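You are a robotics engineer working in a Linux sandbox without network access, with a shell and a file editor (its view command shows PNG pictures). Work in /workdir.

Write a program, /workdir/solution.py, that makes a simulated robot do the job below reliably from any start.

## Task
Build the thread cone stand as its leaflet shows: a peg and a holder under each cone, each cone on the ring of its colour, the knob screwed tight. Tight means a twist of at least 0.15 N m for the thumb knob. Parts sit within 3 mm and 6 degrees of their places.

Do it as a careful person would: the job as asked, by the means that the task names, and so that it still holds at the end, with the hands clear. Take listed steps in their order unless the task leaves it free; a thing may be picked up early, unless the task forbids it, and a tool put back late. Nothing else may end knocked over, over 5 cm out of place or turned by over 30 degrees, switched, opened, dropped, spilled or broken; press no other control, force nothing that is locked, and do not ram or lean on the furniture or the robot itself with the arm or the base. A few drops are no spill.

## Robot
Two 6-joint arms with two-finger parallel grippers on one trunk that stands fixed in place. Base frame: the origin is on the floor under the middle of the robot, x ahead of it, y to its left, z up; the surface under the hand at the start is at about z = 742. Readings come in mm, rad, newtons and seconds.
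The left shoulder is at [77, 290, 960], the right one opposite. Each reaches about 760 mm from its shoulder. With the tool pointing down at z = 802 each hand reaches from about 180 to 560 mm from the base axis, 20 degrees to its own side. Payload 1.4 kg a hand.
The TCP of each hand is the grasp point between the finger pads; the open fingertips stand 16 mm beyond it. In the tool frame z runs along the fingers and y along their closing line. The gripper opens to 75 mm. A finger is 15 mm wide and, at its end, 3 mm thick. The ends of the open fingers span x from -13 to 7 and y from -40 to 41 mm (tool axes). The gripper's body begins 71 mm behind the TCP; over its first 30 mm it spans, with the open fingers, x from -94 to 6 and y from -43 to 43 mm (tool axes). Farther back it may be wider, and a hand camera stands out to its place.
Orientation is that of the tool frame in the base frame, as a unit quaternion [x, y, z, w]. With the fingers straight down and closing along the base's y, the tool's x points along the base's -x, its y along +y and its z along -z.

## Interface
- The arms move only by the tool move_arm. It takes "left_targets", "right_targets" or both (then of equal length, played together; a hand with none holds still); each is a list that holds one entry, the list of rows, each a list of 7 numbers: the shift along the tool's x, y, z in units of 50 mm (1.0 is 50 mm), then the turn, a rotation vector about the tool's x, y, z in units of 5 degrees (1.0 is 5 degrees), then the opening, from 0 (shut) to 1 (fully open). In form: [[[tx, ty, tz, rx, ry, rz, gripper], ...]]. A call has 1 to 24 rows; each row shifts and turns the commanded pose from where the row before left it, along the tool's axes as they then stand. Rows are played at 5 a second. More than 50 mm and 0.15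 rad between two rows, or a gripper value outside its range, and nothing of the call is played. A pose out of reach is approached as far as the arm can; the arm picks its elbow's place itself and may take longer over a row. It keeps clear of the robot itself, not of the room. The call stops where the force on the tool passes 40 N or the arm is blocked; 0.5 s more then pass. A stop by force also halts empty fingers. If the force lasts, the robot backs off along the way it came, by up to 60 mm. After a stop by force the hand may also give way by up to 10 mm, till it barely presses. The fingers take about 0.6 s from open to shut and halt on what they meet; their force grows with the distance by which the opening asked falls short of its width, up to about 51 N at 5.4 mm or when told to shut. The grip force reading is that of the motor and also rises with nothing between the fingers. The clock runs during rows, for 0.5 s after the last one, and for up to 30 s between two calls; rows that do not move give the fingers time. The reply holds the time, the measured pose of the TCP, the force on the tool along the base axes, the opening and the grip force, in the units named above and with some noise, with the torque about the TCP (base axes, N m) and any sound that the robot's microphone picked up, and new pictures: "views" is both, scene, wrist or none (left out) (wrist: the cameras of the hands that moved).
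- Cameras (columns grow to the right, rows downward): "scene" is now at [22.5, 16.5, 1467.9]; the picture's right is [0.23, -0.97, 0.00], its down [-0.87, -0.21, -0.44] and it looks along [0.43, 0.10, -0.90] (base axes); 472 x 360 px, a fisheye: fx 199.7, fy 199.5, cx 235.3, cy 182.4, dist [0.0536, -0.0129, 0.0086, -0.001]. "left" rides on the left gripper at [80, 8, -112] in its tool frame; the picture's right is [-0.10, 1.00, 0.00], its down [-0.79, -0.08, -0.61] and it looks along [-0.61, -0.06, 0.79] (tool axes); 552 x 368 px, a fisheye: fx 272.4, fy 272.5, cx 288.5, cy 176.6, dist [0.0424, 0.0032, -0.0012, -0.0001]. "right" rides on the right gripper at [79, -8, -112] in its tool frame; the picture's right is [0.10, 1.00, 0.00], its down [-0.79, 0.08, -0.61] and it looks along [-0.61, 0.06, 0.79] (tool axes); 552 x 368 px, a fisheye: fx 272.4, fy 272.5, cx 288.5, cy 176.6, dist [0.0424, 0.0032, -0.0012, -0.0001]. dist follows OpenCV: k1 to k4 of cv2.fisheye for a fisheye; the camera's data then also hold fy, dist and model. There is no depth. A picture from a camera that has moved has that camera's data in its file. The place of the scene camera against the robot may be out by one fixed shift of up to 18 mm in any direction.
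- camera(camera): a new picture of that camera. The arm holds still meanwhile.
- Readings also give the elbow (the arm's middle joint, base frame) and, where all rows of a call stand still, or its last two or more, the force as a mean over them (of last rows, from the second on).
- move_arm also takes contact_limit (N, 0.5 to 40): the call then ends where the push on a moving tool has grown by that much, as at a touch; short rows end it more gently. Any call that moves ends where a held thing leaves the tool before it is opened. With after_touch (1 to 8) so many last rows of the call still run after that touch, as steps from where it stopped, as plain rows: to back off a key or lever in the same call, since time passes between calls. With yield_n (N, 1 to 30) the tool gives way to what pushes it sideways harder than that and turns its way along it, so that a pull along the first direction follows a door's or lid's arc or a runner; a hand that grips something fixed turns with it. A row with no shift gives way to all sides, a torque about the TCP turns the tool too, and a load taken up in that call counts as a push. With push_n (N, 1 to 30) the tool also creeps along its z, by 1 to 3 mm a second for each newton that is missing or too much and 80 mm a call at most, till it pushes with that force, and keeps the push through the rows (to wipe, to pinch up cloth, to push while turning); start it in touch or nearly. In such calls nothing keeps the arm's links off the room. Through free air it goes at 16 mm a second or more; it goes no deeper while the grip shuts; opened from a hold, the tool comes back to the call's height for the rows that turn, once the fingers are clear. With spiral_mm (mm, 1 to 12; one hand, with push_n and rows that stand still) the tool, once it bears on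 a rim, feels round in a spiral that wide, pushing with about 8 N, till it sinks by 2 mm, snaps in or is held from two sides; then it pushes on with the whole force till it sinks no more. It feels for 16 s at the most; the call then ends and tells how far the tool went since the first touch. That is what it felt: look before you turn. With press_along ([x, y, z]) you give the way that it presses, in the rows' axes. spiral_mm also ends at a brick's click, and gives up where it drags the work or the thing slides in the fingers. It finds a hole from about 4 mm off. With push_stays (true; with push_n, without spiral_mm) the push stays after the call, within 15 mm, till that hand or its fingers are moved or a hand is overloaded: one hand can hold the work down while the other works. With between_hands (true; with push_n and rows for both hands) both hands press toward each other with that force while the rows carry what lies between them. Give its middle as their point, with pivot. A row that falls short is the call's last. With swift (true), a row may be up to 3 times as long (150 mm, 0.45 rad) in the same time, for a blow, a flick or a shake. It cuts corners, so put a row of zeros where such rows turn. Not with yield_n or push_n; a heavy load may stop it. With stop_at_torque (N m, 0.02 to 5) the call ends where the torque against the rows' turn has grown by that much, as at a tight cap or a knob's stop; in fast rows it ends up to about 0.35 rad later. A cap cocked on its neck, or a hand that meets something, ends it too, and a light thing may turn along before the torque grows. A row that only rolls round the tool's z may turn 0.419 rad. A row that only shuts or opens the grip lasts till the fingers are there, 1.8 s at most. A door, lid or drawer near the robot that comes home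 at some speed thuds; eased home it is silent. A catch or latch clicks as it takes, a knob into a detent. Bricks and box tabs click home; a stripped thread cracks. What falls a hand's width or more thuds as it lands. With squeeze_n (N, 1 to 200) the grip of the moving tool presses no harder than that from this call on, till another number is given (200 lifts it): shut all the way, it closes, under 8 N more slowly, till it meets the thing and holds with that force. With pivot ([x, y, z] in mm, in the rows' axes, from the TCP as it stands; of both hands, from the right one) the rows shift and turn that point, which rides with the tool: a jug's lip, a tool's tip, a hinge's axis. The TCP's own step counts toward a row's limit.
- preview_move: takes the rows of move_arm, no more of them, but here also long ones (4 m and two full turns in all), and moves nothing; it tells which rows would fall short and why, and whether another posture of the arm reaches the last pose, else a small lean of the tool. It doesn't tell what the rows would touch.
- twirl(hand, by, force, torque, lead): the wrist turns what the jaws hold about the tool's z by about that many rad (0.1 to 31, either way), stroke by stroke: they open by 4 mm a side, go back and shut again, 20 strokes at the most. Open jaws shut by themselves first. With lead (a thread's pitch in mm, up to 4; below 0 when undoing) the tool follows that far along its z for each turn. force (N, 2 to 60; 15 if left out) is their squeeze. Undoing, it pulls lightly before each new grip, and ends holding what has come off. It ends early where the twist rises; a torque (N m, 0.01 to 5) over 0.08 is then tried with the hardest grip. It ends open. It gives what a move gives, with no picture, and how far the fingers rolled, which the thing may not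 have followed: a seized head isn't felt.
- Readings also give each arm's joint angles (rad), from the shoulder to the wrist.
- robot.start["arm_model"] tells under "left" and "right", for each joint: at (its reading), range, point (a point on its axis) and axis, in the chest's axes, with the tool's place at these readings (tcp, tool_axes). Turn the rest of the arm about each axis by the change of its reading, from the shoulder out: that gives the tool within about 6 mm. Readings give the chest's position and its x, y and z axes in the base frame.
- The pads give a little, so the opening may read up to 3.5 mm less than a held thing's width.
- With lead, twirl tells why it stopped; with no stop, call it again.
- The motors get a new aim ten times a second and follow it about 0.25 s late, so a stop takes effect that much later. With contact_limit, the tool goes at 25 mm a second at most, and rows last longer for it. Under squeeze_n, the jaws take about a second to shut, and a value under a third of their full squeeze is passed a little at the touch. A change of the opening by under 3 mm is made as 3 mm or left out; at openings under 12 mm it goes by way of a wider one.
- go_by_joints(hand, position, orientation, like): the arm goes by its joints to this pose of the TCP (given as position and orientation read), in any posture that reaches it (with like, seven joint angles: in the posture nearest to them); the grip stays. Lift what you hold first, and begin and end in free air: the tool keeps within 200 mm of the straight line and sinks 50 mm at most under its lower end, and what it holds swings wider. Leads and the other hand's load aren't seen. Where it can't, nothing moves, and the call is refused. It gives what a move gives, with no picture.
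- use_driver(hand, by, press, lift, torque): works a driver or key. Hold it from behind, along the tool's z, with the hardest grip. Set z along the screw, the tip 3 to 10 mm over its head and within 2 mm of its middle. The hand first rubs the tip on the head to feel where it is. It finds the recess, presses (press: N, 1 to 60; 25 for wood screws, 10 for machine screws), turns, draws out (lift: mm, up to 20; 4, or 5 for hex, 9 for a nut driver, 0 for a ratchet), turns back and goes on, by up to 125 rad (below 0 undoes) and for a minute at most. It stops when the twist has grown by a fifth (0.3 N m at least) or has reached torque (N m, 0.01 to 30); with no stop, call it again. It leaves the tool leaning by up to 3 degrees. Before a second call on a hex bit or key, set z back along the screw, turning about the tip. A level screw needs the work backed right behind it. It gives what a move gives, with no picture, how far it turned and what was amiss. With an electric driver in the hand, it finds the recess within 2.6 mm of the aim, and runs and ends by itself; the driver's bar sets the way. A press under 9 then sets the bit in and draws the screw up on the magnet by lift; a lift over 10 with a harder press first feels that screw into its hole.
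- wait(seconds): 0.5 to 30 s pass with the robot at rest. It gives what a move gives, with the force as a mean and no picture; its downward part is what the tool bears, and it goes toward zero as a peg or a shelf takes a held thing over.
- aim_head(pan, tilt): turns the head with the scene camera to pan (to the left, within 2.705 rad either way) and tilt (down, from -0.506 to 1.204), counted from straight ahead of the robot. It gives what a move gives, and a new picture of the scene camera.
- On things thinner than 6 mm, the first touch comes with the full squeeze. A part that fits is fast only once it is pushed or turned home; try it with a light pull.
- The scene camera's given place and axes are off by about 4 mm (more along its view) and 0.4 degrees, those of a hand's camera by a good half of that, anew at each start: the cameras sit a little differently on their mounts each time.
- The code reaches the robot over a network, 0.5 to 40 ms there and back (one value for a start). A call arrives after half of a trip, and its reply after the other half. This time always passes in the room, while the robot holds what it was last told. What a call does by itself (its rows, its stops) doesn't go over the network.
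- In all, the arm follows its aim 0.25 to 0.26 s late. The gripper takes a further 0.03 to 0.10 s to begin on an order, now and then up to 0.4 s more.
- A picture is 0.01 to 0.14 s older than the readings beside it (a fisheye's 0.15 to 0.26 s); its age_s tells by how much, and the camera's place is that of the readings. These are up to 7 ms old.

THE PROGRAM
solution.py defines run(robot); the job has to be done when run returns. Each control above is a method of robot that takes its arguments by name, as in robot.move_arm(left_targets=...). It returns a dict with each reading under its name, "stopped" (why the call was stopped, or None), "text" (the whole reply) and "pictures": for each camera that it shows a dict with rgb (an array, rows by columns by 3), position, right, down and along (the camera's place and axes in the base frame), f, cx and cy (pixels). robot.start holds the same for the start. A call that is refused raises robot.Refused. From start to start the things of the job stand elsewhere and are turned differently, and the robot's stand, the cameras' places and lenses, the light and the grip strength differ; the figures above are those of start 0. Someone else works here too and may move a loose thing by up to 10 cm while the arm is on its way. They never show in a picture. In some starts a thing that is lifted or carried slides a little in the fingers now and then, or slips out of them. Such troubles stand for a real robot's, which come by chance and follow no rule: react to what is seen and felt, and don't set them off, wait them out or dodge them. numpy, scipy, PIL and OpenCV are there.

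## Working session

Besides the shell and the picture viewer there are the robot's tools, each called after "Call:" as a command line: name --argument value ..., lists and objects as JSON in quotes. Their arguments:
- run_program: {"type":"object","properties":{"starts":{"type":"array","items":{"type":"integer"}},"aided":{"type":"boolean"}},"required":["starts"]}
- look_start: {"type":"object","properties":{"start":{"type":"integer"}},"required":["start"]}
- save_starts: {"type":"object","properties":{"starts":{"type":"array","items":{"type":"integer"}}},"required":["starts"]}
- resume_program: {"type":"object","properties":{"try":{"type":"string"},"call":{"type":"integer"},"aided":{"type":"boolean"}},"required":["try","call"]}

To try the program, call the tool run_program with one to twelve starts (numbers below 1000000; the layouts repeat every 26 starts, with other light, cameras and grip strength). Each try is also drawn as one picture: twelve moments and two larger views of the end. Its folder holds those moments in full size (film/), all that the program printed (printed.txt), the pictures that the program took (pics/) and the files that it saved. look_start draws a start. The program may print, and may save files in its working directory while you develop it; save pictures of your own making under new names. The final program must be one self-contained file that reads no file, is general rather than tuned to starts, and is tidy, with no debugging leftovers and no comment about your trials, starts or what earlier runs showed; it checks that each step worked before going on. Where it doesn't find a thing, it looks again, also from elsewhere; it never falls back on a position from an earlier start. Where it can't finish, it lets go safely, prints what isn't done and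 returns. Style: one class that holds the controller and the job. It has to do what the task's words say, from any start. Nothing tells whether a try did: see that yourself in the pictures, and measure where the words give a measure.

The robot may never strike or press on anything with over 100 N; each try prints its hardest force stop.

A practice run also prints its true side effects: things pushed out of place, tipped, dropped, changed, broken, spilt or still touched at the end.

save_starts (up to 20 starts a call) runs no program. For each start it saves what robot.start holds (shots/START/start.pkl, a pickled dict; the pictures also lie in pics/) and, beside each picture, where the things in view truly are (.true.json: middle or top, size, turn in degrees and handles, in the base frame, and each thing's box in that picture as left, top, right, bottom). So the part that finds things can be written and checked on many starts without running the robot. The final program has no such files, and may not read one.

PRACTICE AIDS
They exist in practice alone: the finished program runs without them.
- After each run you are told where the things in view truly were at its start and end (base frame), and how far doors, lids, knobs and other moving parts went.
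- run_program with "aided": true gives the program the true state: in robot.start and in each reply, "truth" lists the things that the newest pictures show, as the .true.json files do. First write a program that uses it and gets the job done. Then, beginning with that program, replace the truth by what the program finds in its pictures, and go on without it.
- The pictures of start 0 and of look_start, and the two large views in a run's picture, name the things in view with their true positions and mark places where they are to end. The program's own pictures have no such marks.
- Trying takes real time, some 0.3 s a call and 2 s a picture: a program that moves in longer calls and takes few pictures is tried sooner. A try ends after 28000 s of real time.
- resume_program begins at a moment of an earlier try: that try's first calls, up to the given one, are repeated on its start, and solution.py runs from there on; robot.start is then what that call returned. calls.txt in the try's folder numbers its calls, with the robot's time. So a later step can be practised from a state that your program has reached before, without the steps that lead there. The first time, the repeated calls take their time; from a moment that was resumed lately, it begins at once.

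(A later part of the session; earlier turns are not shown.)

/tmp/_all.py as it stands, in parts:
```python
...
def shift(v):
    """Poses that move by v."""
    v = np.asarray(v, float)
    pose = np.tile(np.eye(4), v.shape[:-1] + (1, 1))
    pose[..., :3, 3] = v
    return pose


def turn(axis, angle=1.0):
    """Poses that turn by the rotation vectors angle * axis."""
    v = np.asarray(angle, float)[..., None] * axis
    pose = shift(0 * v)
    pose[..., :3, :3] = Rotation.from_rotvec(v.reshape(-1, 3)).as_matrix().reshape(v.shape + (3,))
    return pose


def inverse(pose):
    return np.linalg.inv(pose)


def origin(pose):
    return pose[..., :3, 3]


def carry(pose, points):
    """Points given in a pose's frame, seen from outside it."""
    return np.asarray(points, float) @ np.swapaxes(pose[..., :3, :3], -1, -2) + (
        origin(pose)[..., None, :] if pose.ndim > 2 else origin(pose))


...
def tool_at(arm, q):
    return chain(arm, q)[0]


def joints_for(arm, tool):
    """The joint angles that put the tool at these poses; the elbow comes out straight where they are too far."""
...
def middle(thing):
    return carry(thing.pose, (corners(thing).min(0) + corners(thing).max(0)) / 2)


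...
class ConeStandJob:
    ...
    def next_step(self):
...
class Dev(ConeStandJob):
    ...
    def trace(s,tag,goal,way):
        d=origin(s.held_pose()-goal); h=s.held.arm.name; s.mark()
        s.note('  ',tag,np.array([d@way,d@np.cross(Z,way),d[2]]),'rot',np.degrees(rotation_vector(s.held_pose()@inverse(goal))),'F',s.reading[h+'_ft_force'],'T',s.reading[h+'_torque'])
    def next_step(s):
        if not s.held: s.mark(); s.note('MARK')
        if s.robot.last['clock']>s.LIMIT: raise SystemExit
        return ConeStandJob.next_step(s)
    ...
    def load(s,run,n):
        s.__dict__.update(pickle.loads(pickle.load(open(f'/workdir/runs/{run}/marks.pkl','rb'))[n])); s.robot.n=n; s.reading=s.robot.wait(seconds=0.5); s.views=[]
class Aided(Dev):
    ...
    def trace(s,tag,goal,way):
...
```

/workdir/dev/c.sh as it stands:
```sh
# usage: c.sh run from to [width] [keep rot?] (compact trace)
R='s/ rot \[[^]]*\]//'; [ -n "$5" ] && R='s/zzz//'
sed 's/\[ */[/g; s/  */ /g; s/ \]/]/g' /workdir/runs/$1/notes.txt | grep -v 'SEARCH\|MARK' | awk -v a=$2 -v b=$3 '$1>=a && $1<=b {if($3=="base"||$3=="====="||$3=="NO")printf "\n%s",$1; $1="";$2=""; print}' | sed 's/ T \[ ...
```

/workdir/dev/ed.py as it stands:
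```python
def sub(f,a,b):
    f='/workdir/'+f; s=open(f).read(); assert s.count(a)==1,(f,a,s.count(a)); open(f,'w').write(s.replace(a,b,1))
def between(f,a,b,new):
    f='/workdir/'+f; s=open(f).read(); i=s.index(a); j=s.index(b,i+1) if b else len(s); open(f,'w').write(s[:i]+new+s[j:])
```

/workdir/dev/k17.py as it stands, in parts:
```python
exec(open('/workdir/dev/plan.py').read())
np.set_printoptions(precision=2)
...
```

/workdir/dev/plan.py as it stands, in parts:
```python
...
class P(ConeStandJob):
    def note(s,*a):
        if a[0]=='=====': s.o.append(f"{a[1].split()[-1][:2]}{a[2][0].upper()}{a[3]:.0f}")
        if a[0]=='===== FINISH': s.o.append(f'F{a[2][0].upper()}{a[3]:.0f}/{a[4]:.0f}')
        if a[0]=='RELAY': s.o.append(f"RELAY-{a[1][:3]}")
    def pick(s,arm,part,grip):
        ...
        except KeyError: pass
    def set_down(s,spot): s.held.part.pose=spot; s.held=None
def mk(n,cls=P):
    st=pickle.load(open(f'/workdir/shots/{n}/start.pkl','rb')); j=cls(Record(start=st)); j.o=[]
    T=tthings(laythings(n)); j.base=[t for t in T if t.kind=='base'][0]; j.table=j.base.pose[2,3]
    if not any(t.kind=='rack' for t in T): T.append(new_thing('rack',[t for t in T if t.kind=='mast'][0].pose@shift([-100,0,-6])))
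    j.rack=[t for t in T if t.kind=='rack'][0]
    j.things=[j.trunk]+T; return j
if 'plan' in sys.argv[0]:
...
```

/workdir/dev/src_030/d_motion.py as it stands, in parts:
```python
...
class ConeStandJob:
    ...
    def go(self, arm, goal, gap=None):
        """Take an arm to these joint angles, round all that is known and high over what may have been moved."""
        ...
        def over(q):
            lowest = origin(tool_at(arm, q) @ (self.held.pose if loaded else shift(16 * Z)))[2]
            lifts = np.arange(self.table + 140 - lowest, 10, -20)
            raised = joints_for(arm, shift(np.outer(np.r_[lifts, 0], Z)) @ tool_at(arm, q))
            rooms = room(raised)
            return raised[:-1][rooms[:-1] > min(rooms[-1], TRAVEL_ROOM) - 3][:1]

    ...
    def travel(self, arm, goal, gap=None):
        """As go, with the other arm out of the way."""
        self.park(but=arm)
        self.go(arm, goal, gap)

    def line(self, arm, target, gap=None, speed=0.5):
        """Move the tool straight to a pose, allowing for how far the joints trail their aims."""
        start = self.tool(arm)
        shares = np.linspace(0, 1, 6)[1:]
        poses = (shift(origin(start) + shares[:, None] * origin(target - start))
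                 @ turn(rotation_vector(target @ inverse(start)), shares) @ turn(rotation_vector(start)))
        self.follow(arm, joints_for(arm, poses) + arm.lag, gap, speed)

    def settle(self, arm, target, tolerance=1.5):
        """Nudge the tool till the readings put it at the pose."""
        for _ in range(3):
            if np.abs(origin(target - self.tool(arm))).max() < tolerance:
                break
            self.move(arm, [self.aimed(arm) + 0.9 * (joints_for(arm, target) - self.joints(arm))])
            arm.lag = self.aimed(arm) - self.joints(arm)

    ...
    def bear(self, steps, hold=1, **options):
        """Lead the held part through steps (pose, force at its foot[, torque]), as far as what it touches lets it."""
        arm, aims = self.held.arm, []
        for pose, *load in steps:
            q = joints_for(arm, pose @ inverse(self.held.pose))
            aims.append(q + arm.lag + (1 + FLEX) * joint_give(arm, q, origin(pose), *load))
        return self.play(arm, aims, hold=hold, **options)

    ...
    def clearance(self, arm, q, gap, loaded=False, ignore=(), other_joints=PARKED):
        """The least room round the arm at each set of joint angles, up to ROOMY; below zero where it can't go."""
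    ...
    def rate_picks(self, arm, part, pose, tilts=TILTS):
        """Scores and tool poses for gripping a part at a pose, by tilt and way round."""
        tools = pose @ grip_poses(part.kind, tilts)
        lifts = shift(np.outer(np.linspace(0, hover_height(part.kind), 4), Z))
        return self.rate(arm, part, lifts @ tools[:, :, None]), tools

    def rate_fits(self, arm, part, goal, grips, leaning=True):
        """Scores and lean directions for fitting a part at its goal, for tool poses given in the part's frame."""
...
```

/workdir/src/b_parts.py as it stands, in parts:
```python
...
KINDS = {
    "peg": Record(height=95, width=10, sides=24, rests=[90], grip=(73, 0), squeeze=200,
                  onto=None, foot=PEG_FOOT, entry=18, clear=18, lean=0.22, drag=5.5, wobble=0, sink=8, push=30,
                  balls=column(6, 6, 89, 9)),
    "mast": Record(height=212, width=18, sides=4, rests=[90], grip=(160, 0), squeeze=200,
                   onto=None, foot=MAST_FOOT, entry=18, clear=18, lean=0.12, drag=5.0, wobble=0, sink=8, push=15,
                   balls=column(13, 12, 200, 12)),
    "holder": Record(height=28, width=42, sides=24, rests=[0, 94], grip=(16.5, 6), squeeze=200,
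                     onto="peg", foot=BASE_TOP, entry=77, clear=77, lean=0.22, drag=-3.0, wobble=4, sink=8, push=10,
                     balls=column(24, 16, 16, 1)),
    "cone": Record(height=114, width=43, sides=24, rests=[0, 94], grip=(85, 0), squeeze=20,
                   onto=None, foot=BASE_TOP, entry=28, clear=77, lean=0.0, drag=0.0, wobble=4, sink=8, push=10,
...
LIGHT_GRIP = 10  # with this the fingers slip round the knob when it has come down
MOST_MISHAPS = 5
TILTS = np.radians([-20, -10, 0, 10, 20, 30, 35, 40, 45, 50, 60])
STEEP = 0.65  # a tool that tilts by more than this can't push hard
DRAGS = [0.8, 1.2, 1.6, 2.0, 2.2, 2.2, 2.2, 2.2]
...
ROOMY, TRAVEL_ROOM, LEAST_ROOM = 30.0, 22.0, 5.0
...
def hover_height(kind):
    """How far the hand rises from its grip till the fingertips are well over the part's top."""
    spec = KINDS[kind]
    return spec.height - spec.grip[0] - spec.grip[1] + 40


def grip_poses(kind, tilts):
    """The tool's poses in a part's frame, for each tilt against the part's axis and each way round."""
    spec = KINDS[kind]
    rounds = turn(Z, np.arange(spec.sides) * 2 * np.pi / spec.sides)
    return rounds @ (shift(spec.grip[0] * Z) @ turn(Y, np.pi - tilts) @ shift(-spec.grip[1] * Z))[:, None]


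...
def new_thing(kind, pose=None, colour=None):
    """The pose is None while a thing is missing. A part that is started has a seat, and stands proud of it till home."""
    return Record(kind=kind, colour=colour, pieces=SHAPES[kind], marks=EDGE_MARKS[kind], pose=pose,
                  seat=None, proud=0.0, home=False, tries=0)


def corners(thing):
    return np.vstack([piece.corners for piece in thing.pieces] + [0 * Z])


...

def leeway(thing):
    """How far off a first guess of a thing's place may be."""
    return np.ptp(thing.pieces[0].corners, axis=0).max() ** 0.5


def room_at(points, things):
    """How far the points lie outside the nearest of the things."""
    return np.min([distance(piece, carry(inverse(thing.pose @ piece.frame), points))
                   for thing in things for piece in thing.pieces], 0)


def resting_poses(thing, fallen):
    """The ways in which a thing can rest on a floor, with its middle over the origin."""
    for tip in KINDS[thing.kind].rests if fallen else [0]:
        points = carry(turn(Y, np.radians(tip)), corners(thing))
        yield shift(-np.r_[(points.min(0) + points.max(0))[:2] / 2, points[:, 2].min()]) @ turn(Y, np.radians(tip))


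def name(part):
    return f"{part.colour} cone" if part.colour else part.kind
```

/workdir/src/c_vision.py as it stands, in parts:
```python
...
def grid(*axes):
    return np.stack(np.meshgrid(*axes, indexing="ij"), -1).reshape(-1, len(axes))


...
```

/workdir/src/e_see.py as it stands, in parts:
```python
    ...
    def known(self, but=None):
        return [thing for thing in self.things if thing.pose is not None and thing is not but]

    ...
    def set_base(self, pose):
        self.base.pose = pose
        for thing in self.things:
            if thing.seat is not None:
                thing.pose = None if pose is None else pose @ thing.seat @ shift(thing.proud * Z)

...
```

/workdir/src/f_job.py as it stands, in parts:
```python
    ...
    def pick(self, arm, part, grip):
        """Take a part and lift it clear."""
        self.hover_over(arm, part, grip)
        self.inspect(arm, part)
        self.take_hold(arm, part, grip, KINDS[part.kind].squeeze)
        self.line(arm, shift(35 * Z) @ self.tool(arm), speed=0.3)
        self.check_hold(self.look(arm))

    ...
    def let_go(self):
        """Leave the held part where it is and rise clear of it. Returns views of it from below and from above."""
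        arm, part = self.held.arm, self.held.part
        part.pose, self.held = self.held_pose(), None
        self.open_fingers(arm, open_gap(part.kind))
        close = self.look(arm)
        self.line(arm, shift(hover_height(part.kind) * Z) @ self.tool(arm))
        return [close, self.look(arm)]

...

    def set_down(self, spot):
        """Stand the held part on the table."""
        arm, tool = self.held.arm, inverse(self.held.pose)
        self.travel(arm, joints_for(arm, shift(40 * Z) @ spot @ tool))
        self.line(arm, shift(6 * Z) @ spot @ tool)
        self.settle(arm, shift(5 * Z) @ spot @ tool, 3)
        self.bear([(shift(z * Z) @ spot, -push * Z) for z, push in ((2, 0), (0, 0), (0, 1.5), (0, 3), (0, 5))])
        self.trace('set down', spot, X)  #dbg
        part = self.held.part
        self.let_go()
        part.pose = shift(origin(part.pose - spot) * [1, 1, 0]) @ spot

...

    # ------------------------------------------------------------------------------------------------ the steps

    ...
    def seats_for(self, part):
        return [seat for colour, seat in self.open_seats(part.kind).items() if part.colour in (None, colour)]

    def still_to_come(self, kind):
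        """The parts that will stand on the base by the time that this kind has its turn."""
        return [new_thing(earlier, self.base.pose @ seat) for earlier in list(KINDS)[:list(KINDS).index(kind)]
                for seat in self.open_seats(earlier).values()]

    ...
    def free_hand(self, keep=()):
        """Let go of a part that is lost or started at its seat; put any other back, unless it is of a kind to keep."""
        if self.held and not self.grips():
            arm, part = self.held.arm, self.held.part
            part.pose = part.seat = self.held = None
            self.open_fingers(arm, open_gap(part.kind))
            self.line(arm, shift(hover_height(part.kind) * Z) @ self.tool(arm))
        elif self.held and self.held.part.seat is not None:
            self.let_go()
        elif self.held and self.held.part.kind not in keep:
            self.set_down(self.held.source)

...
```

```bash
cd /workdir; python - <<'EOF'
import sys; sys.path.insert(0,'dev')
from ed import *
E='src/e_see.py'; F='src/f_job.py'; B='src/b_parts.py'; D='src/d_motion.py'
sub(B,'45, 50, 60])\n','45, 50, 60, 65])  # of the tool against the axis of a part to be fitted\nANY_TILTS = np.r_[TILTS, np.radians([75, 90, 105, 120, 135, 150, -50, -70, -90, -110, -132])]\n')
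sub(B,'sides=24, rests=[0, 94], grip=(16.5, 6)','sides=24, rests=[0, 97, 180], grip=(16.5, 6)')
sub(B,'sides=24, rests=[0, 94], grip=(85, 0)','sides=24, rests=[0, 96], grip=(85, 0)')
sub(D,'''        tools = pose @ grip_poses(part.kind, tilts)
''','''        tools = pose @ grip_poses(part.kind, tilts)
        too_deep = lowest(part, pose) - origin(tools @ shift(18.5 * Z))[..., 2:]
        tools = tools @ shift(-np.clip(too_deep, 0, 12) * Z)
''')
sub(D,'''            lowest = origin(tool_at(arm, q) @ (self.held.pose if loaded else shift(16 * Z)))[2]
            lifts = np.arange(self.table + 140 - lowest, 10, -20)''','''            tool = tool_at(arm, q)
            bottom = lowest(self.held.part, tool @ self.held.pose) if loaded else carry(tool, 16 * Z)[2]
            lifts = np.arange(self.table + 140 - bottom, 10, -20)''')
sub(D,'np.r_[lifts, 0], Z)) @ tool_at(arm, q))','np.r_[lifts, 0], Z)) @ tool)')
sub(B,'def leeway','''def lowest(thing, pose):
    return carry(pose, corners(thing))[:, 2].min()


def leeway''')
between(F,'    def set_down','    # ------------------------------------------------------------------------------------------------ the steps','''    def set_down(self, spot, rest):
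        """Lower the held part to a pose on the table, from which it comes to rest at another, and let go."""
        arm, part, tool = self.held.arm, self.held.part, inverse(self.held.pose)
        self.travel(arm, joints_for(arm, shift(40 * Z) @ spot @ tool))
        self.line(arm, shift(6 * Z) @ spot @ tool)
        self.settle(arm, shift(5 * Z) @ spot @ tool, 3)
        self.bear([(shift(z * Z) @ spot, -push * Z) for z, push in ((2, 0), (0, 0), (0, 1.5), (0, 3), (0, 5))])
        self.trace('set down', spot, X)  #dbg
        self.let_go()
        part.pose = shift(origin(part.pose - spot) * [1, 1, 0]) @ rest

    def free_spots(self, part, rest, goal):
        """Poses for a part that rests in this way on free places of the table, the handiest on its way first."""
        spots = grid(np.arange(250, 600, 35), np.arange(-420, 421, 35), [self.table])
        room = room_at(spots + 12 * Z, self.known(part)) - np.linalg.norm(carry(rest, corners(part))[:, :2], axis=1).max()
        detour = (np.linalg.norm(spots - origin(part.pose), axis=1) + np.linalg.norm(spots - origin(goal), axis=1)
                  + np.abs(spots[:, 0] - 380) - 3 * np.minimum(room, 90))
        return [shift(spots[k]) @ turn(Z, self.random.uniform(0, 2 * np.pi)) @ rest for k in np.argsort(detour) if room[k] > 28]

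    def plan_relay(self, part, rest, picks):
        """The best way to bring a part to rest in this way where it can be gripped to be fitted, or to be stood up."""
        spec, goals = KINDS[part.kind], [self.base.pose @ seat for seat in self.seats_for(part)]
        fits = [np.max([self.rate_fits(arm, part, goal, grip_poses(part.kind, TILTS))[0].max(1) for goal in goals], 0)
                if rest[2, 2] > 0.5 or 0 not in spec.rests else ROOMY for arm in self.arms]
        leans = ANY_TILTS - np.sign(ANY_TILTS) * np.arccos(rest[2, 2])
        tips = np.clip(leans, -0.26, 0.26) * (spec.height < spec.width and abs(rest[2, 2] - part.pose[2, 2]) > 0.5)
        best = None
        for count, spot in enumerate(self.free_spots(part, rest, goals[0])):
            if best and count > 15:
                break
            onward = max(np.minimum(self.rate_picks(arm, part, spot)[0].max(1), fit).max() for arm, fit in zip(self.arms, fits))
            for arm, (pick_scores, pick_tools) in zip(self.arms, picks) if onward > 0 else []:
                set_scores, set_tools = self.rate_picks(arm, part, spot, ANY_TILTS - tips)
                scores = np.minimum(pick_scores.max(1), set_scores.max(1)) - np.abs(leans - 0.2) + onward
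                k = scores.argmax()
                if np.isfinite(scores[k]) and (best is None or scores[k] > best.score):
                    grip = inverse(part.pose) @ pick_tools[k, pick_scores[k].argmax()]
                    pose = set_tools[k, set_scores[k].argmax()] @ inverse(grip)
                    best = Record(score=scores[k], arm=arm, grip=grip, rest=spot, pose=shift((self.table - lowest(part, pose)) * Z) @ pose)
        return best

    def relay(self, part):
        """Pick a part that can't be fitted from where or how it rests, to set it down better. Returns whether it can."""
        picks = [self.rate_picks(arm, part, part.pose, ANY_TILTS) for arm in self.arms]
        rests = [rest for rest in resting_poses(part, fallen=part.pose[2, 2] < 0.5) if rest[2, 2] > -0.5]
        if part.relays == MOST_RELAYS or part.pose[2, 2] > 0.5 and 0 not in KINDS[part.kind].rests:
            return False
        self.foreseen = self.still_to_come(part.kind)
        plan = next(filter(None, (self.plan_relay(part, rest, picks) for rest in rests)), None)
        self.foreseen = []
        if plan:
            self.note('RELAY', name(part), plan.arm.name, origin(part.pose), origin(plan.pose), plan.score, np.degrees(np.arccos(plan.rest[2, 2])))  #dbg
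            part.relays += 1
            self.errand = lambda: self.set_down(plan.pose, plan.rest)
            self.pick(plan.arm, part, plan.grip)
        return plan is not None

''')
sub(B,'home=False, tries=0)','home=False, tries=0, relays=0)')
sub(B,'MOST_MISHAPS = 5','MOST_MISHAPS, MOST_RELAYS = 10, 6')
sub(F,'self.set_down(self.held.source)','self.set_down(self.held.source, self.held.source)')
sub(F,'''            self.line(arm, shift(hover_height(part.kind) * Z) @ self.tool(arm))
        elif''','''            above = shift(hover_height(part.kind) * Z) @ self.tool(arm)
            if self.clearance(arm, [joints_for(arm, above)], arm.gap)[0] > LEAST_ROOM:
                self.line(arm, above)
        elif''')
sub('dev/plan.py','def set_down(s,spot): s.held.part.pose=spot','def set_down(s,spot,rest): s.held.part.pose=rest')
sub('dev/plan.py','''f"RELAY-{a[1][:3]}"''','''f"RELAY-{a[1][:3]}{a[-1]:.0f}"''')
sub('dev/plan.py','''{a[3]:.0f}")
        if a[0]=='===== F''','''{a[3]:.0f}"+(f"[{a[4]:.0f}]" if a[4]<5 else ""))
        if a[0]=='===== F''')
sub('dev/plan.py','''    j.things=[j.trunk]+T;''','''    j.leaflet.pose=shift([-8,-5,j.table-742])@pickle.load(open('/workdir/dev/leaflets.pkl','rb'))[n]
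    j.things=[j.trunk,j.leaflet]+T;''')
EOF
cat > dev/pl.sh <<'EOF'
cd /workdir; python dev/plan.py "range(0,13)" "$1" > /tmp/p1.txt 2>&1 & python dev/plan.py "range(13,26)" "$1" > /tmp/p2.txt 2>&1; wait
cat /tmp/p1.txt /tmp/p2.txt | sed -E 's/ (pe|ho|co|ma|cr|kn)[LR]-?[0-9]+\b([^[(]|$)/\2/g; s/ (pe|ho|co|ma|cr|kn)[LR]-?[0-9]+\b([^[(]|$)/\2/g; s/ F[LR][0-9]+\/(29|3[0-3])//g'
EOF
sh dev/pl.sh
```

```text
0 peL-10 hoL35 coR-20 FL20/83
1 peL50(10) hoR45 hoL50(7) RELAY-gre0 FR30/67
2 hoR45 coR60 RELAY-red0 FR35/45
3 peR0 hoR20(11) coR10 knR45(10) FR30/81
4 peL10 hoR20(11) coR-10 RELAY-blu0 FR30/71
5 RELAY-hol0(8) peL50(9) hoR20 coR20 crR10 FR20/78
6 peL50(9) hoL-20 coR20 crR20 FR30/76
7 RELAY-kno0(13) peL50 hoL-20(14) coR35 FR35/75
8 peL60 hoR20(11) hoR0(11) coR10 RELAY-blu0 FR20/83
9 peL35(12) hoL50(7) coR10 knR20 FR35/80
10 peL50 hoR45 coR30 FR35/66
11 RELAY-hol0(12) hoL45 coR20 crR-20 FL30/76
12 hoR45 hoR45[-57] coR60 FL30/67
13 peL10 hoR45 coR35 FL30/76
14 peL50(9) hoL45 coR10 crR0 FR0/107
15 peL-10(7) hoL-20 coL-20 knL30 FL35/61
16 peL-10 hoR45(15) coR60 crR35 FL35/75
17 peL35(14) maL30 hoR40(12) coR-20 knL20 FL30/67
18 hoR-20 coR50 RELAY-gre0 FL35/70
19 hoL45 coL60 crR30 FR30/67
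20 peL50(10) hoL45 coR45 crL20 FL35/75
21 peL20 hoL40 coL65(11) crL30 FR35/71
22 peL-10 hoR30(11) coL20 crR30 knL-10(13) FL20/78
23 hoL45 coL65(14) crR10 FR30/81
24 hoL45 hoR50(7) coR30 FR20/78
25 peL-10 hoR45 coR40 FL30/76
```

```bash
cd /workdir; cat > dev/k20.py <<'EOF'
argv=sys.argv[:] if 'sys' in globals() else __import__('sys').argv[:]
import sys; sys.argv=sys.argv[:1]
exec(open('/workdir/dev/plan.py').read())
rng=np.random.default_rng(int(argv[3]) if len(argv)>3 else 0)
for kr in argv[1].split(','):
  kind,r=kr.split(':'); out=[]
  for n in rng.permutation(26)[:int(argv[2])]:
    j=mk(int(n)); t0=time.time()
    for k in list(KINDS)[:list(KINDS).index(kind)+1]:
        ps=[t for t in j.things if t.kind==k]; ps=[ps[i] for i in rng.permutation(len(ps))]
        for t in ps[:rng.integers(len(ps))] if k==kind else ps:
            s=j.seats_for(t); t.seat=max(s,key=lambda s:(j.base.pose@s)[0,3]); t.home=True
    j.set_base(j.base.pose); part=ps[-1]; rest=list(resting_poses(part,True))[int(r)]
    while True:
        P=shift([*(origin(part.pose)[:2]+rng.normal(0,70,2)),j.table])@turn(Z,rng.uniform(0,6.3))@rest
        if room_at(carry(P,np.vstack([corners(part),np.array(KINDS[kind].balls)[:,:3]])),j.known(part)).min()>0 and 200<P[0,3]<700: break
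    part.pose=P
    try:
        k=0
        while not part.home and k<30: j.next_step(); k+=1
        out.append('+'+''.join(x[9:]+'>' for x in j.o if 'RELAY' in x)+[x for x in j.o if x[0] not in 'RF'][-1][2:])
    except RuntimeError as e: out.append(f"FAIL{n}{middle(part)[:2].round()}{part.relays}")
    if time.time()-t0>20: out[-1]+=f'/{time.time()-t0:.0f}s'
  print(kr,*out,flush=True)
EOF
timeout 570 python dev/k20.py cone:1,peg:0,mast:0 12 > /tmp/o1 2>&1 & timeout 570 python dev/k20.py holder:1,holder:2,knob:1,knob:2,cross:1 8 > /tmp/o2 2>&1; wait; cat /tmp/o1 /tmp/o2
```

```text
/tmp/_all.py:1578: RuntimeWarning: invalid value encountered in arccos
  self.note('RELAY', name(part), plan.arm.name, origin(part.pose), origin(plan.pose), plan.score, np.degrees(np.arccos(plan.rest[2, 2])))  #dbg
cone:1 FAIL19[ 631. -108.]0 +0>R10 +96>R65(10) +0>R20 +0>L35 +0>L60 +R65(10) FAIL6[ 599. -297.]0 +nan>R35 +0(11)>R35 +nan>R10 +96>0>L60
peg:0 +90(4)>L65(8) FAIL9[671. 186.]0 +90>L65(8) +90(5)>L65(8) +90(8)>R65(8) +90(10)>L65(8) +90(9)>L65(8) FAIL0[342. 360.]0 FAIL22[510. 413.]0 +90(9)>R65(8) FAIL17[683. 278.]0 +90>L65(8)
mast:0 FAIL3[370. 107.]0 FAIL13[396. 259.]0 +90>L65(8) FAIL2[268. 153.]0 FAIL7[294. 293.]0 FAIL22[538. 247.]0 FAIL11[536. 122.]0 FAIL16[538. 195.]0 FAIL17[655. 138.]0 FAIL12[515. 244.]0 FAIL15[390. 201.]0 FAIL24[480.  66.]0
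holder:1 +0>R45 +97>0(13)>L45 +97>0(13)>L45 +0(13)>L45 +97>0(13)>L45 +97>0(13)>L45 +97>0(13)>L20 +97(5)>0(13)>R45
/tmp/_all.py:1578: RuntimeWarning: invalid value encountered in arccos
  self.note('RELAY', name(part), plan.arm.name, origin(part.pose), origin(plan.pose), plan.score, np.degrees(np.arccos(plan.rest[2, 2])))  #dbg
holder:2 +97(8)>0(13)>L45 +97(8)>nan(13)>L20 +97(8)>0(13)>R45 +97(7)>0(13)>L45 +97(7)>0(9)>R45 FAIL6[698. 162.]0 +97(8)>0(13)>R45 FAIL22[529.  83.]0
knob:1 +0(9)>L20 +L60(10) +L65(14) +L65(14) +90(12)>L65(14) FAIL7[221.  15.]0 +nan>R20 +90(4)>L65(14)
knob:2 +90(4)>L65(14) +90(6)>R65(14) +90(6)>L65(14) +90(6)>L65(14) +90(6)>L65(14) +90(6)>L65(14) +90(6)>L65(14) +90(6)>L65(14)
cross:1 FAIL9[ 208. -292.]0 FAIL18[ 465. -247.]0 FAIL7[ 387. -256.]0 FAIL24[ 284. -351.]0 FAIL21[ 254. -236.]0 FAIL4[ 459. -275.]0 FAIL0[ 478. -279.]0 FAIL19[ 352. -404.]0
```

```bash
cd /workdir; python - <<'EOF'
import sys; sys.path.insert(0,'dev')
from ed import *
F='src/f_job.py'
between(F,'        room = room_at(spots + 12 * Z','        detour =','''        poses = shift(spots) @ turn(Z, self.random.uniform(0, 2 * np.pi, len(spots))) @ rest
        balls = np.array(KINDS[part.kind].balls)
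        room = (room_at(carry(poses, balls[:, :3]), self.known(part)) - balls[:, 3]).min(1)
''')
between(F,'        return [shift(spots[k])','    def plan_relay','''        return [poses[k] for k in np.argsort(detour) if room[k] > 25]

''')
sub(F,'np.arccos(plan.rest[2, 2])','np.arccos(plan.rest[2, 2].clip(-1, 1))')
EOF
timeout 570 python dev/k20.py peg:0 14 > /tmp/o1 2>&1 & timeout 570 python dev/k20.py mast:0 10 > /tmp/o2 2>&1; wait; cat /tmp/o1 /tmp/o2;  sh dev/c.sh 032_start90 466 552 90
```

```text
peg:0 +90>R65(8) +90>L65(8) FAIL10[644. 107.]0 +0(12)>90(10)>L65(8) +90(10)>L65(8) +90(7)>L65(8) FAIL24[504. 299.]0 FAIL6[632. 347.]0 FAIL16[558. 327.]0 +90(8)>R65(8) +90(8)>R65(8) +90(8)>L65(8) +L65(8) +90>R65(8)
mast:0 FAIL19[639.  13.]0 +90(12)>L65(8) FAIL10[577. 154.]0 +90(10)>R65(8) FAIL25[473. 259.]0 FAIL2[608. 131.]0 FAIL24[597.  96.]0 FAIL6[508.  45.]0 FAIL16[424. 281.]0 +90(15)>L65(8)

466 NO BASE 0.00 0.06; VERIFY cross 0.00 [-0.4 0.6 0.5] 0.91 0.94 true [0.2 1 0] tilt 0 base [499 112 762] -78;
466 ===== knob right 45.00 38.77 [293.1 299.1 742] None; inspect [1.4 -2 -1.1] 0.86 1.00 err [-0.4 -0.4 -0.6] tilt 0/0; gripped [-0.8 -0.3 -1.3] 28.60 51.50; hold [0.1 0.1 0.2] [-0 0 -0] 0.95 0.85 err [-0.1 0.4 -0.2] tilt 0.7/1 -> [-0.1 0.5 -0] t; bring knob 30.87 [-0.7 -0.7 0]; hold [-0.1 -0.1 -0.2] [-0 0 0] 0.92 0.85 err [0 -0.2 0.5] tilt 0.1/0 -> [0 -0.3 0.4] til;
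478 NO BASE 0.00 0.00; onto [0.5 -0.9 -0.9] 0.84 0.77 err [-1 0 0.5] tilt 0/0 -> [-0.5 -0.9 -0.5] tilt 0.2/0; hover [-2.2 0 4.2]; touch [-5.9 1 -1] F [-1.8 -1.1 1.5]; drag 0.8 [-2.9 -1.7 0]; drag 1.2 [-0.1 4 0.9]; drag 1.6 [0 -4.3 0.1]; drag 2 [1.6 3.7 0]; drag 2.2 [3 -3.4 0.2]; drag 2.2 [5 3.7 0.4]; drag 2.2 [5 -1.5 0.1]; drag 2.2 [6.3 3.2 0.4]; upright [4.3 1.5 1.2]; push 4 [-3.2 -2.6 10.2] F [-2.5 -2.4 1.1]; MISSED; hold [0.1 -0 0] [-0 0 0] 0.93 0.85 err [0 -0.2 -0.5] tilt 0.1/0 -> [0.1 -0.1 -0.5] tilt ;
494 NO BASE 0.00 0.00; onto [0.2 -1.4 -1.2] 0.83 0.76 err [0 1 0.5] tilt 0/0 -> [0.2 -0.5 -0.7] tilt 0.2/0; hover [-0.4 -0.4 5]; touch [-0.4 0.9 -0.7] F [0.7 0.8 4.2]; drag 0.8 [2.3 -0.9 -0.1]; drag 1.2 [5.6 3.1 -0.2]; drag 1.6 [9.7 -1 -0.5]; drag 2 [10.3 1.3 -0.1]; drag 2.2 [12.1 0.4 -0.3]; drag 2.2 [11.6 1.3 -0.3]; drag 2.2 [11.3 0.1 -0.3]; drag 2.2 [11.4 2.2 -0.2]; upright [8.3 2 0.4]; push 4 [-0.9 2.7 9.2] F [-7.6 -7.3 1.7]; MISSED; SLID 0.91 0.91 0.09; hold [-0.9 0 0.1] [-0 1.7 0] 0.91 0.85 err [1 -0.6 0.1] tilt 0.1/0 -> [0.3 -1.2 0.2] til;
513 NO BASE 0.00 0.00; onto [0.8 -1.6 -1.1] 0.83 0.77 err [-1 1 0.5] tilt 0/0 -> [-0.2 -0.7 -0.6] tilt 0.2/0; hover [-2.6 0.1 5.2]; touch [-4.5 0.1 -0.5] F [0.2 -1.1 1.4]; drag 0.8 [-1.1 1.1 -0.3]; drag 1.2 [-0.4 -3.1 -0.1]; drag 1.6 [1.4 3.3 0]; drag 2 [3.3 -4.3 -0.3]; drag 2.2 [5.2 2.8 -0]; drag 2.2 [7.4 -1.9 -0.1]; drag 2.2 [7 2.2 0.1]; drag 2.2 [8.4 -2.2 -0.2]; upright [5.5 0.5 0.8]; push 4 [-1.3 -0.7 9.4] F [-6.5 -7 0]; MISSED; hold [-0 0.2 0.1] [-0 0 0] 0.87 0.86 err [0.2 -1.9 -0.4] tilt 0.2/2 -> [0.1 -1.8 -0.3] t;
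529 NO BASE 0.00 0.00; onto [1.2 -1.4 -1.2] 0.82 0.75 err [-1 1 0.5] tilt 0/0 -> [0.2 -0.5 -0.8] tilt 0.2/0; hover [-1.8 0.1 4.5]; touch [-2.7 -0.2 -1] F [-5.2 -4.7 0.7]; drag 0.8 [-1.2 1.5 0.3]; drag 1.2 [0.2 -1 0.1]; drag 1.6 [0.2 0.4 0.4]; drag 2 [0.4 0 -0.2]; drag 2.2 [1.2 1 -0]; drag 2.2 [2.2 -2 0.3]; drag 2.2 [3.6 4.1 -0.1]; drag 2.2 [4.8 -3.5 0.4]; upright [7.8 0.4 -1.8]; push 4 [3.1 4.4 7.4] F [1.6 2.5 3.8]; turned [3.4 3 7.2] F [-1 -1.4 -0.3];
550 NO BASE 0.00 0.00; VERIFY knob 7.18 [-0.4 -0.7 5.4] 0.96 1.00 true [0 0 5.5] tilt 0 base [499 112 762] -78; VERIFY knob 7.18 [-0.6 -0.7 5.4] 0.96 1.00 true [0 0 5.5] tilt 0 base [499 112 762] -78;
550 ===== FINISH knob left 30.00 66.80;
```

```bash
cd /workdir; ls; ls dev src; wc -l src/*; cat dev/b.sh; cat dev/m0.py; cat dev/aided.py
```

```text
dev
pics
runs
shots
solution.py
src
start0
v
dev:
L.py
V.py
acc.py
aided.py
b.sh
c.sh
cal.pkl
calfit.py
calib_53.pkl
calib_60.pkl
chk.py
crops.py
data_27.pkl
data_29.pkl
data_33.pkl
data_35.pkl
data_38.pkl
data_40.pkl
data_48.pkl
dry.py
ed.py
fake.py
h1.py
h2.py
h3.py
h4.py
h5.py
h6.py
h7.py
k1.py
k10.py
k11.py
k12.py
k13.py
k14.py
k15.py
k16.py
k17.py
k18.py
k19.py
k2.py
k20.py
k3.py
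k4.py
k5.py
k6.py
k7.py
k8.py
k9.py
kin.py
lay.py
leaflets.pkl
m0.py
m1.py
m2.py
m3.py
m4.py
m5.py
m6.py
m7.py
m8.py
mk.sh
mkdata.py
mont.py
mv.py
n.sh
o.py
pl.sh
plan.py
plan_test.py
s.sh
sag.py
shape.py
src_026
src_030
st.py
sv.py
t.py
t2.py
tags.py
tilts.py
vis.py
x1.py
x10.py
x11.py
x2.py
x3.py
x4.py
x5.py
x6.py
x7.py
x8.py
x9.py
xlib.py
ylib.py

src:
a_geom.py
b_parts.py
c_vision.py
d_motion.py
e_see.py
f_job.py
  163 src/a_geom.py
  210 src/b_parts.py
  337 src/c_vision.py
  294 src/d_motion.py
  267 src/e_see.py
  414 src/f_job.py
 1685 total
cd /workdir; cat src/[a-f]_*.py dev/aided.py $1 > solution.py; python dev/chk.py solution.py
def main(job): job.run()

import pickle,time,traceback
np.set_printoptions(precision=1,suppress=True,linewidth=220)
KN={'cone stand base':'base','spool peg':'peg','cone holder':'holder','square mast':'mast','thread guide cross':'cross','thumb knob':'knob','peg holder':'rack','cone stand leaflet':'leaflet'}
def tkind(t): return KN.get(t['name'],'cone' if 'thread cone' in t['name'] else None)
def tpose(t):
    k=tkind(t); H=KINDS[k].height if k in KINDS else t['foot_top_z'][1]-t['foot_top_z'][0]
    return shift([*t['centre'][:2],(t['centre'][2]-H/2+t['foot_top_z'][0])/2])@turn(Z,np.radians(t['yaw']))
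class Spy:
    def __init__(s,r): s.r=r; s.start=r.start; s.Refused=r.Refused; s.n=0; s.truth=r.start.get('truth',[]); s.pics=[]; s.job=None; s.last=r.start
    def __getattr__(s,k):
        f=getattr(s.r,k)
        def g(**kw):
            out=f(**kw); s.n+=1
            if 'clock' in out: s.last=out
            if out.get('pictures'):
                s.truth=out.get('truth',[]); j=s.job
                for c,p in out['pictures'].items():
                    s.pics.append(dict(n=s.n,cam=c,pic=p,truth=s.truth,state=j.state(),reading={a:b for a,b in s.last.items() if a not in('pictures','truth')}))
            if k=='move_arm' or k=='twirl':
                t=[l for l in out['text'].split('\n') if not l.startswith(('left_','right_','chest','head','clock','left j','right j','stops so far'))]
                if t: s.job.note('   TEXT',t)
            return out
        return g
class Dev(ConeStandJob):
    def __init__(s,robot):
        s.f=open('notes.txt','w'); s.robot=Spy(robot); s.robot.job=s; s.marks={}
        if robot.start.get('clock',1)==0: ConeStandJob.__init__(s,s.robot)
    def state(s): return pickle.dumps({k:v for k,v in s.__dict__.items() if k not in('robot','f','reading','views','marks','errand','fetch','finish')})
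    def note(s,*a): print(f"{s.robot.n:4d} {s.robot.last['clock']:6.1f}",*[f'{v:.2f}' if isinstance(v,float) else v for v in a],file=s.f,flush=True)
    def mark(s): s.marks[s.robot.n]=s.state()
    def trace(s,tag,goal,way):
        d=origin(s.held_pose()-goal); h=s.held.arm.name; s.mark()
        s.note('  ',tag,np.array([d@way,d@np.cross(Z,way),d[2]]),'rot',np.degrees(rotation_vector(s.held_pose()@inverse(goal))),'F',s.reading[h+'_ft_force'],'T',s.reading[h+'_torque'])
    def next_step(s):
        if not s.held: s.mark(); s.note('MARK')
        if s.robot.last['clock']>s.LIMIT: raise SystemExit
        return ConeStandJob.next_step(s)
    LIMIT=1800
    def dump(s):
        for k in range(0,len(s.robot.pics),50): pickle.dump(s.robot.pics[k:k+50],open(f'pics{k//50}.pkl','wb'))
        pickle.dump(s.marks,open('marks.pkl','wb'))
    def load(s,run,n):
        s.__dict__.update(pickle.loads(pickle.load(open(f'/workdir/runs/{run}/marks.pkl','rb'))[n])); s.robot.n=n; s.reading=s.robot.wait(seconds=0.5); s.views=[]
class Aided(Dev):
    def near(s,part,pose=None):
        P=origin(part.pose if pose is None else pose)-origin(getattr(s,'drift',np.eye(4))@s.base.pose-s.base.pose)
        c=[t for t in s.robot.truth if tkind(t)==part.kind and (part.colour is None or part.colour in t['name'])]
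        return min(c,key=lambda t:np.linalg.norm(origin(tpose(t))-P)) if c else None
    def trace(s,tag,goal,way):
        Dev.trace(s,tag,goal,way)
        if s.SEE:
            s.move(s.held.arm,hold=1); v=s.look(s.held.arm); part=s.held.part; t=s.near(part); b=s.near(s.base)
            if t and b and part.kind!='knob':
                d=carry(s.drift0,t['centre'])-carry(goal,KINDS[part.kind].height/2*Z)
                s.note('        true mid',np.array([d@way,d@np.cross(Z,way),d[2]]),'tilt',t['tilt'],'base',b['centre'],b['yaw'])
            c=[u for u in s.robot.truth if tkind(u)=='cross']
            if t and c and part.kind=='knob':
                d=np.subtract(t['centre'],c[0]['centre'])-9*Z-9.5*s.held_pose()[:3,2]; s.note('  R',np.array([d@way,d@np.cross(Z,way),d[2]]).round())
    SEE=False
    def aim_at(s,seat,view):
        g=Dev.aim_at(s,seat,view); s.drift0=getattr(s,'drift',None); return g
    def true(s,t):
        b=[u for u in s.robot.truth if tkind(u)=='base']
        if b: s.drift=s.base.pose@inverse(tpose(b[0]))
        return carry(s.drift,t['centre'])
    def error(s,part,pose,top=0):
        t=s.near(part,pose)
        if not t: return '?'
        return f"{carry(pose,KINDS[part.kind].height/2*Z)-s.true(t)} tilt {np.degrees(np.arccos(pose[2,2].clip(-1,1))):.1f}/{t['tilt']}"
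    def true_seat(s,part,seat):
        t=s.near(part); b=s.near(s.base)
        return t and b and f"{carry(inverse(tpose(b)),t['centre'])-KINDS[part.kind].height/2*Z-origin(seat)} tilt {t['tilt']} base {b['centre']} {b['yaw']}"
    def knob_truth(s,arm):
        if not s.robot.truth: return
        s.look(arm); T={tkind(t):t for t in s.robot.truth}
        if 'knob' in T and 'cross' in T: s.note('   KNOB',np.subtract(T['knob']['centre'],T['cross']['centre'])-18.5*Z,T['knob']['yaw'],T['knob']['tilt'],T['cross']['yaw'])
    QUIET=False
    def verdict(s):
        T=s.robot.truth; b=[t for t in T if tkind(t)=='base']
        if b: s.note('END',*[f"{tkind(t)[:4]}{carry(inverse(tpose(b[0])),t['centre']).round().astype(int).tolist()}t{t['tilt']}".replace(' ','') for t in T if tkind(t) in KINDS and np.abs(carry(inverse(tpose(b[0])),t['centre'])[:2]).max()<100])
    def report(s):
        T={}
        for p in s.robot.pics[-10:]: T.update({(t['name'],tuple(np.round(t['centre']))):t for t in p['truth']})
        s.robot.truth=list(T.values()); o=[]
        for t in s.loose():
            u=t.pose is not None and s.near(t)
            o.append(name(t)+':MISSING' if t.pose is None else f"{t.kind[:2]}{np.linalg.norm(middle(t)-s.true(u)):.0f}" if u else '?')
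        s.note('REPORT',*o)
def run(robot):
    job=Aided(robot)
    try: main(job)
    except (Exception,SystemExit): job.note(traceback.format_exc()[-900:])
    finally:
        job.robot.aim_head(pan=0,tilt=1.0); job.verdict(); job.dump()
        if job.QUIET: robot.aim_head(pan=2.7,tilt=-0.5)
```

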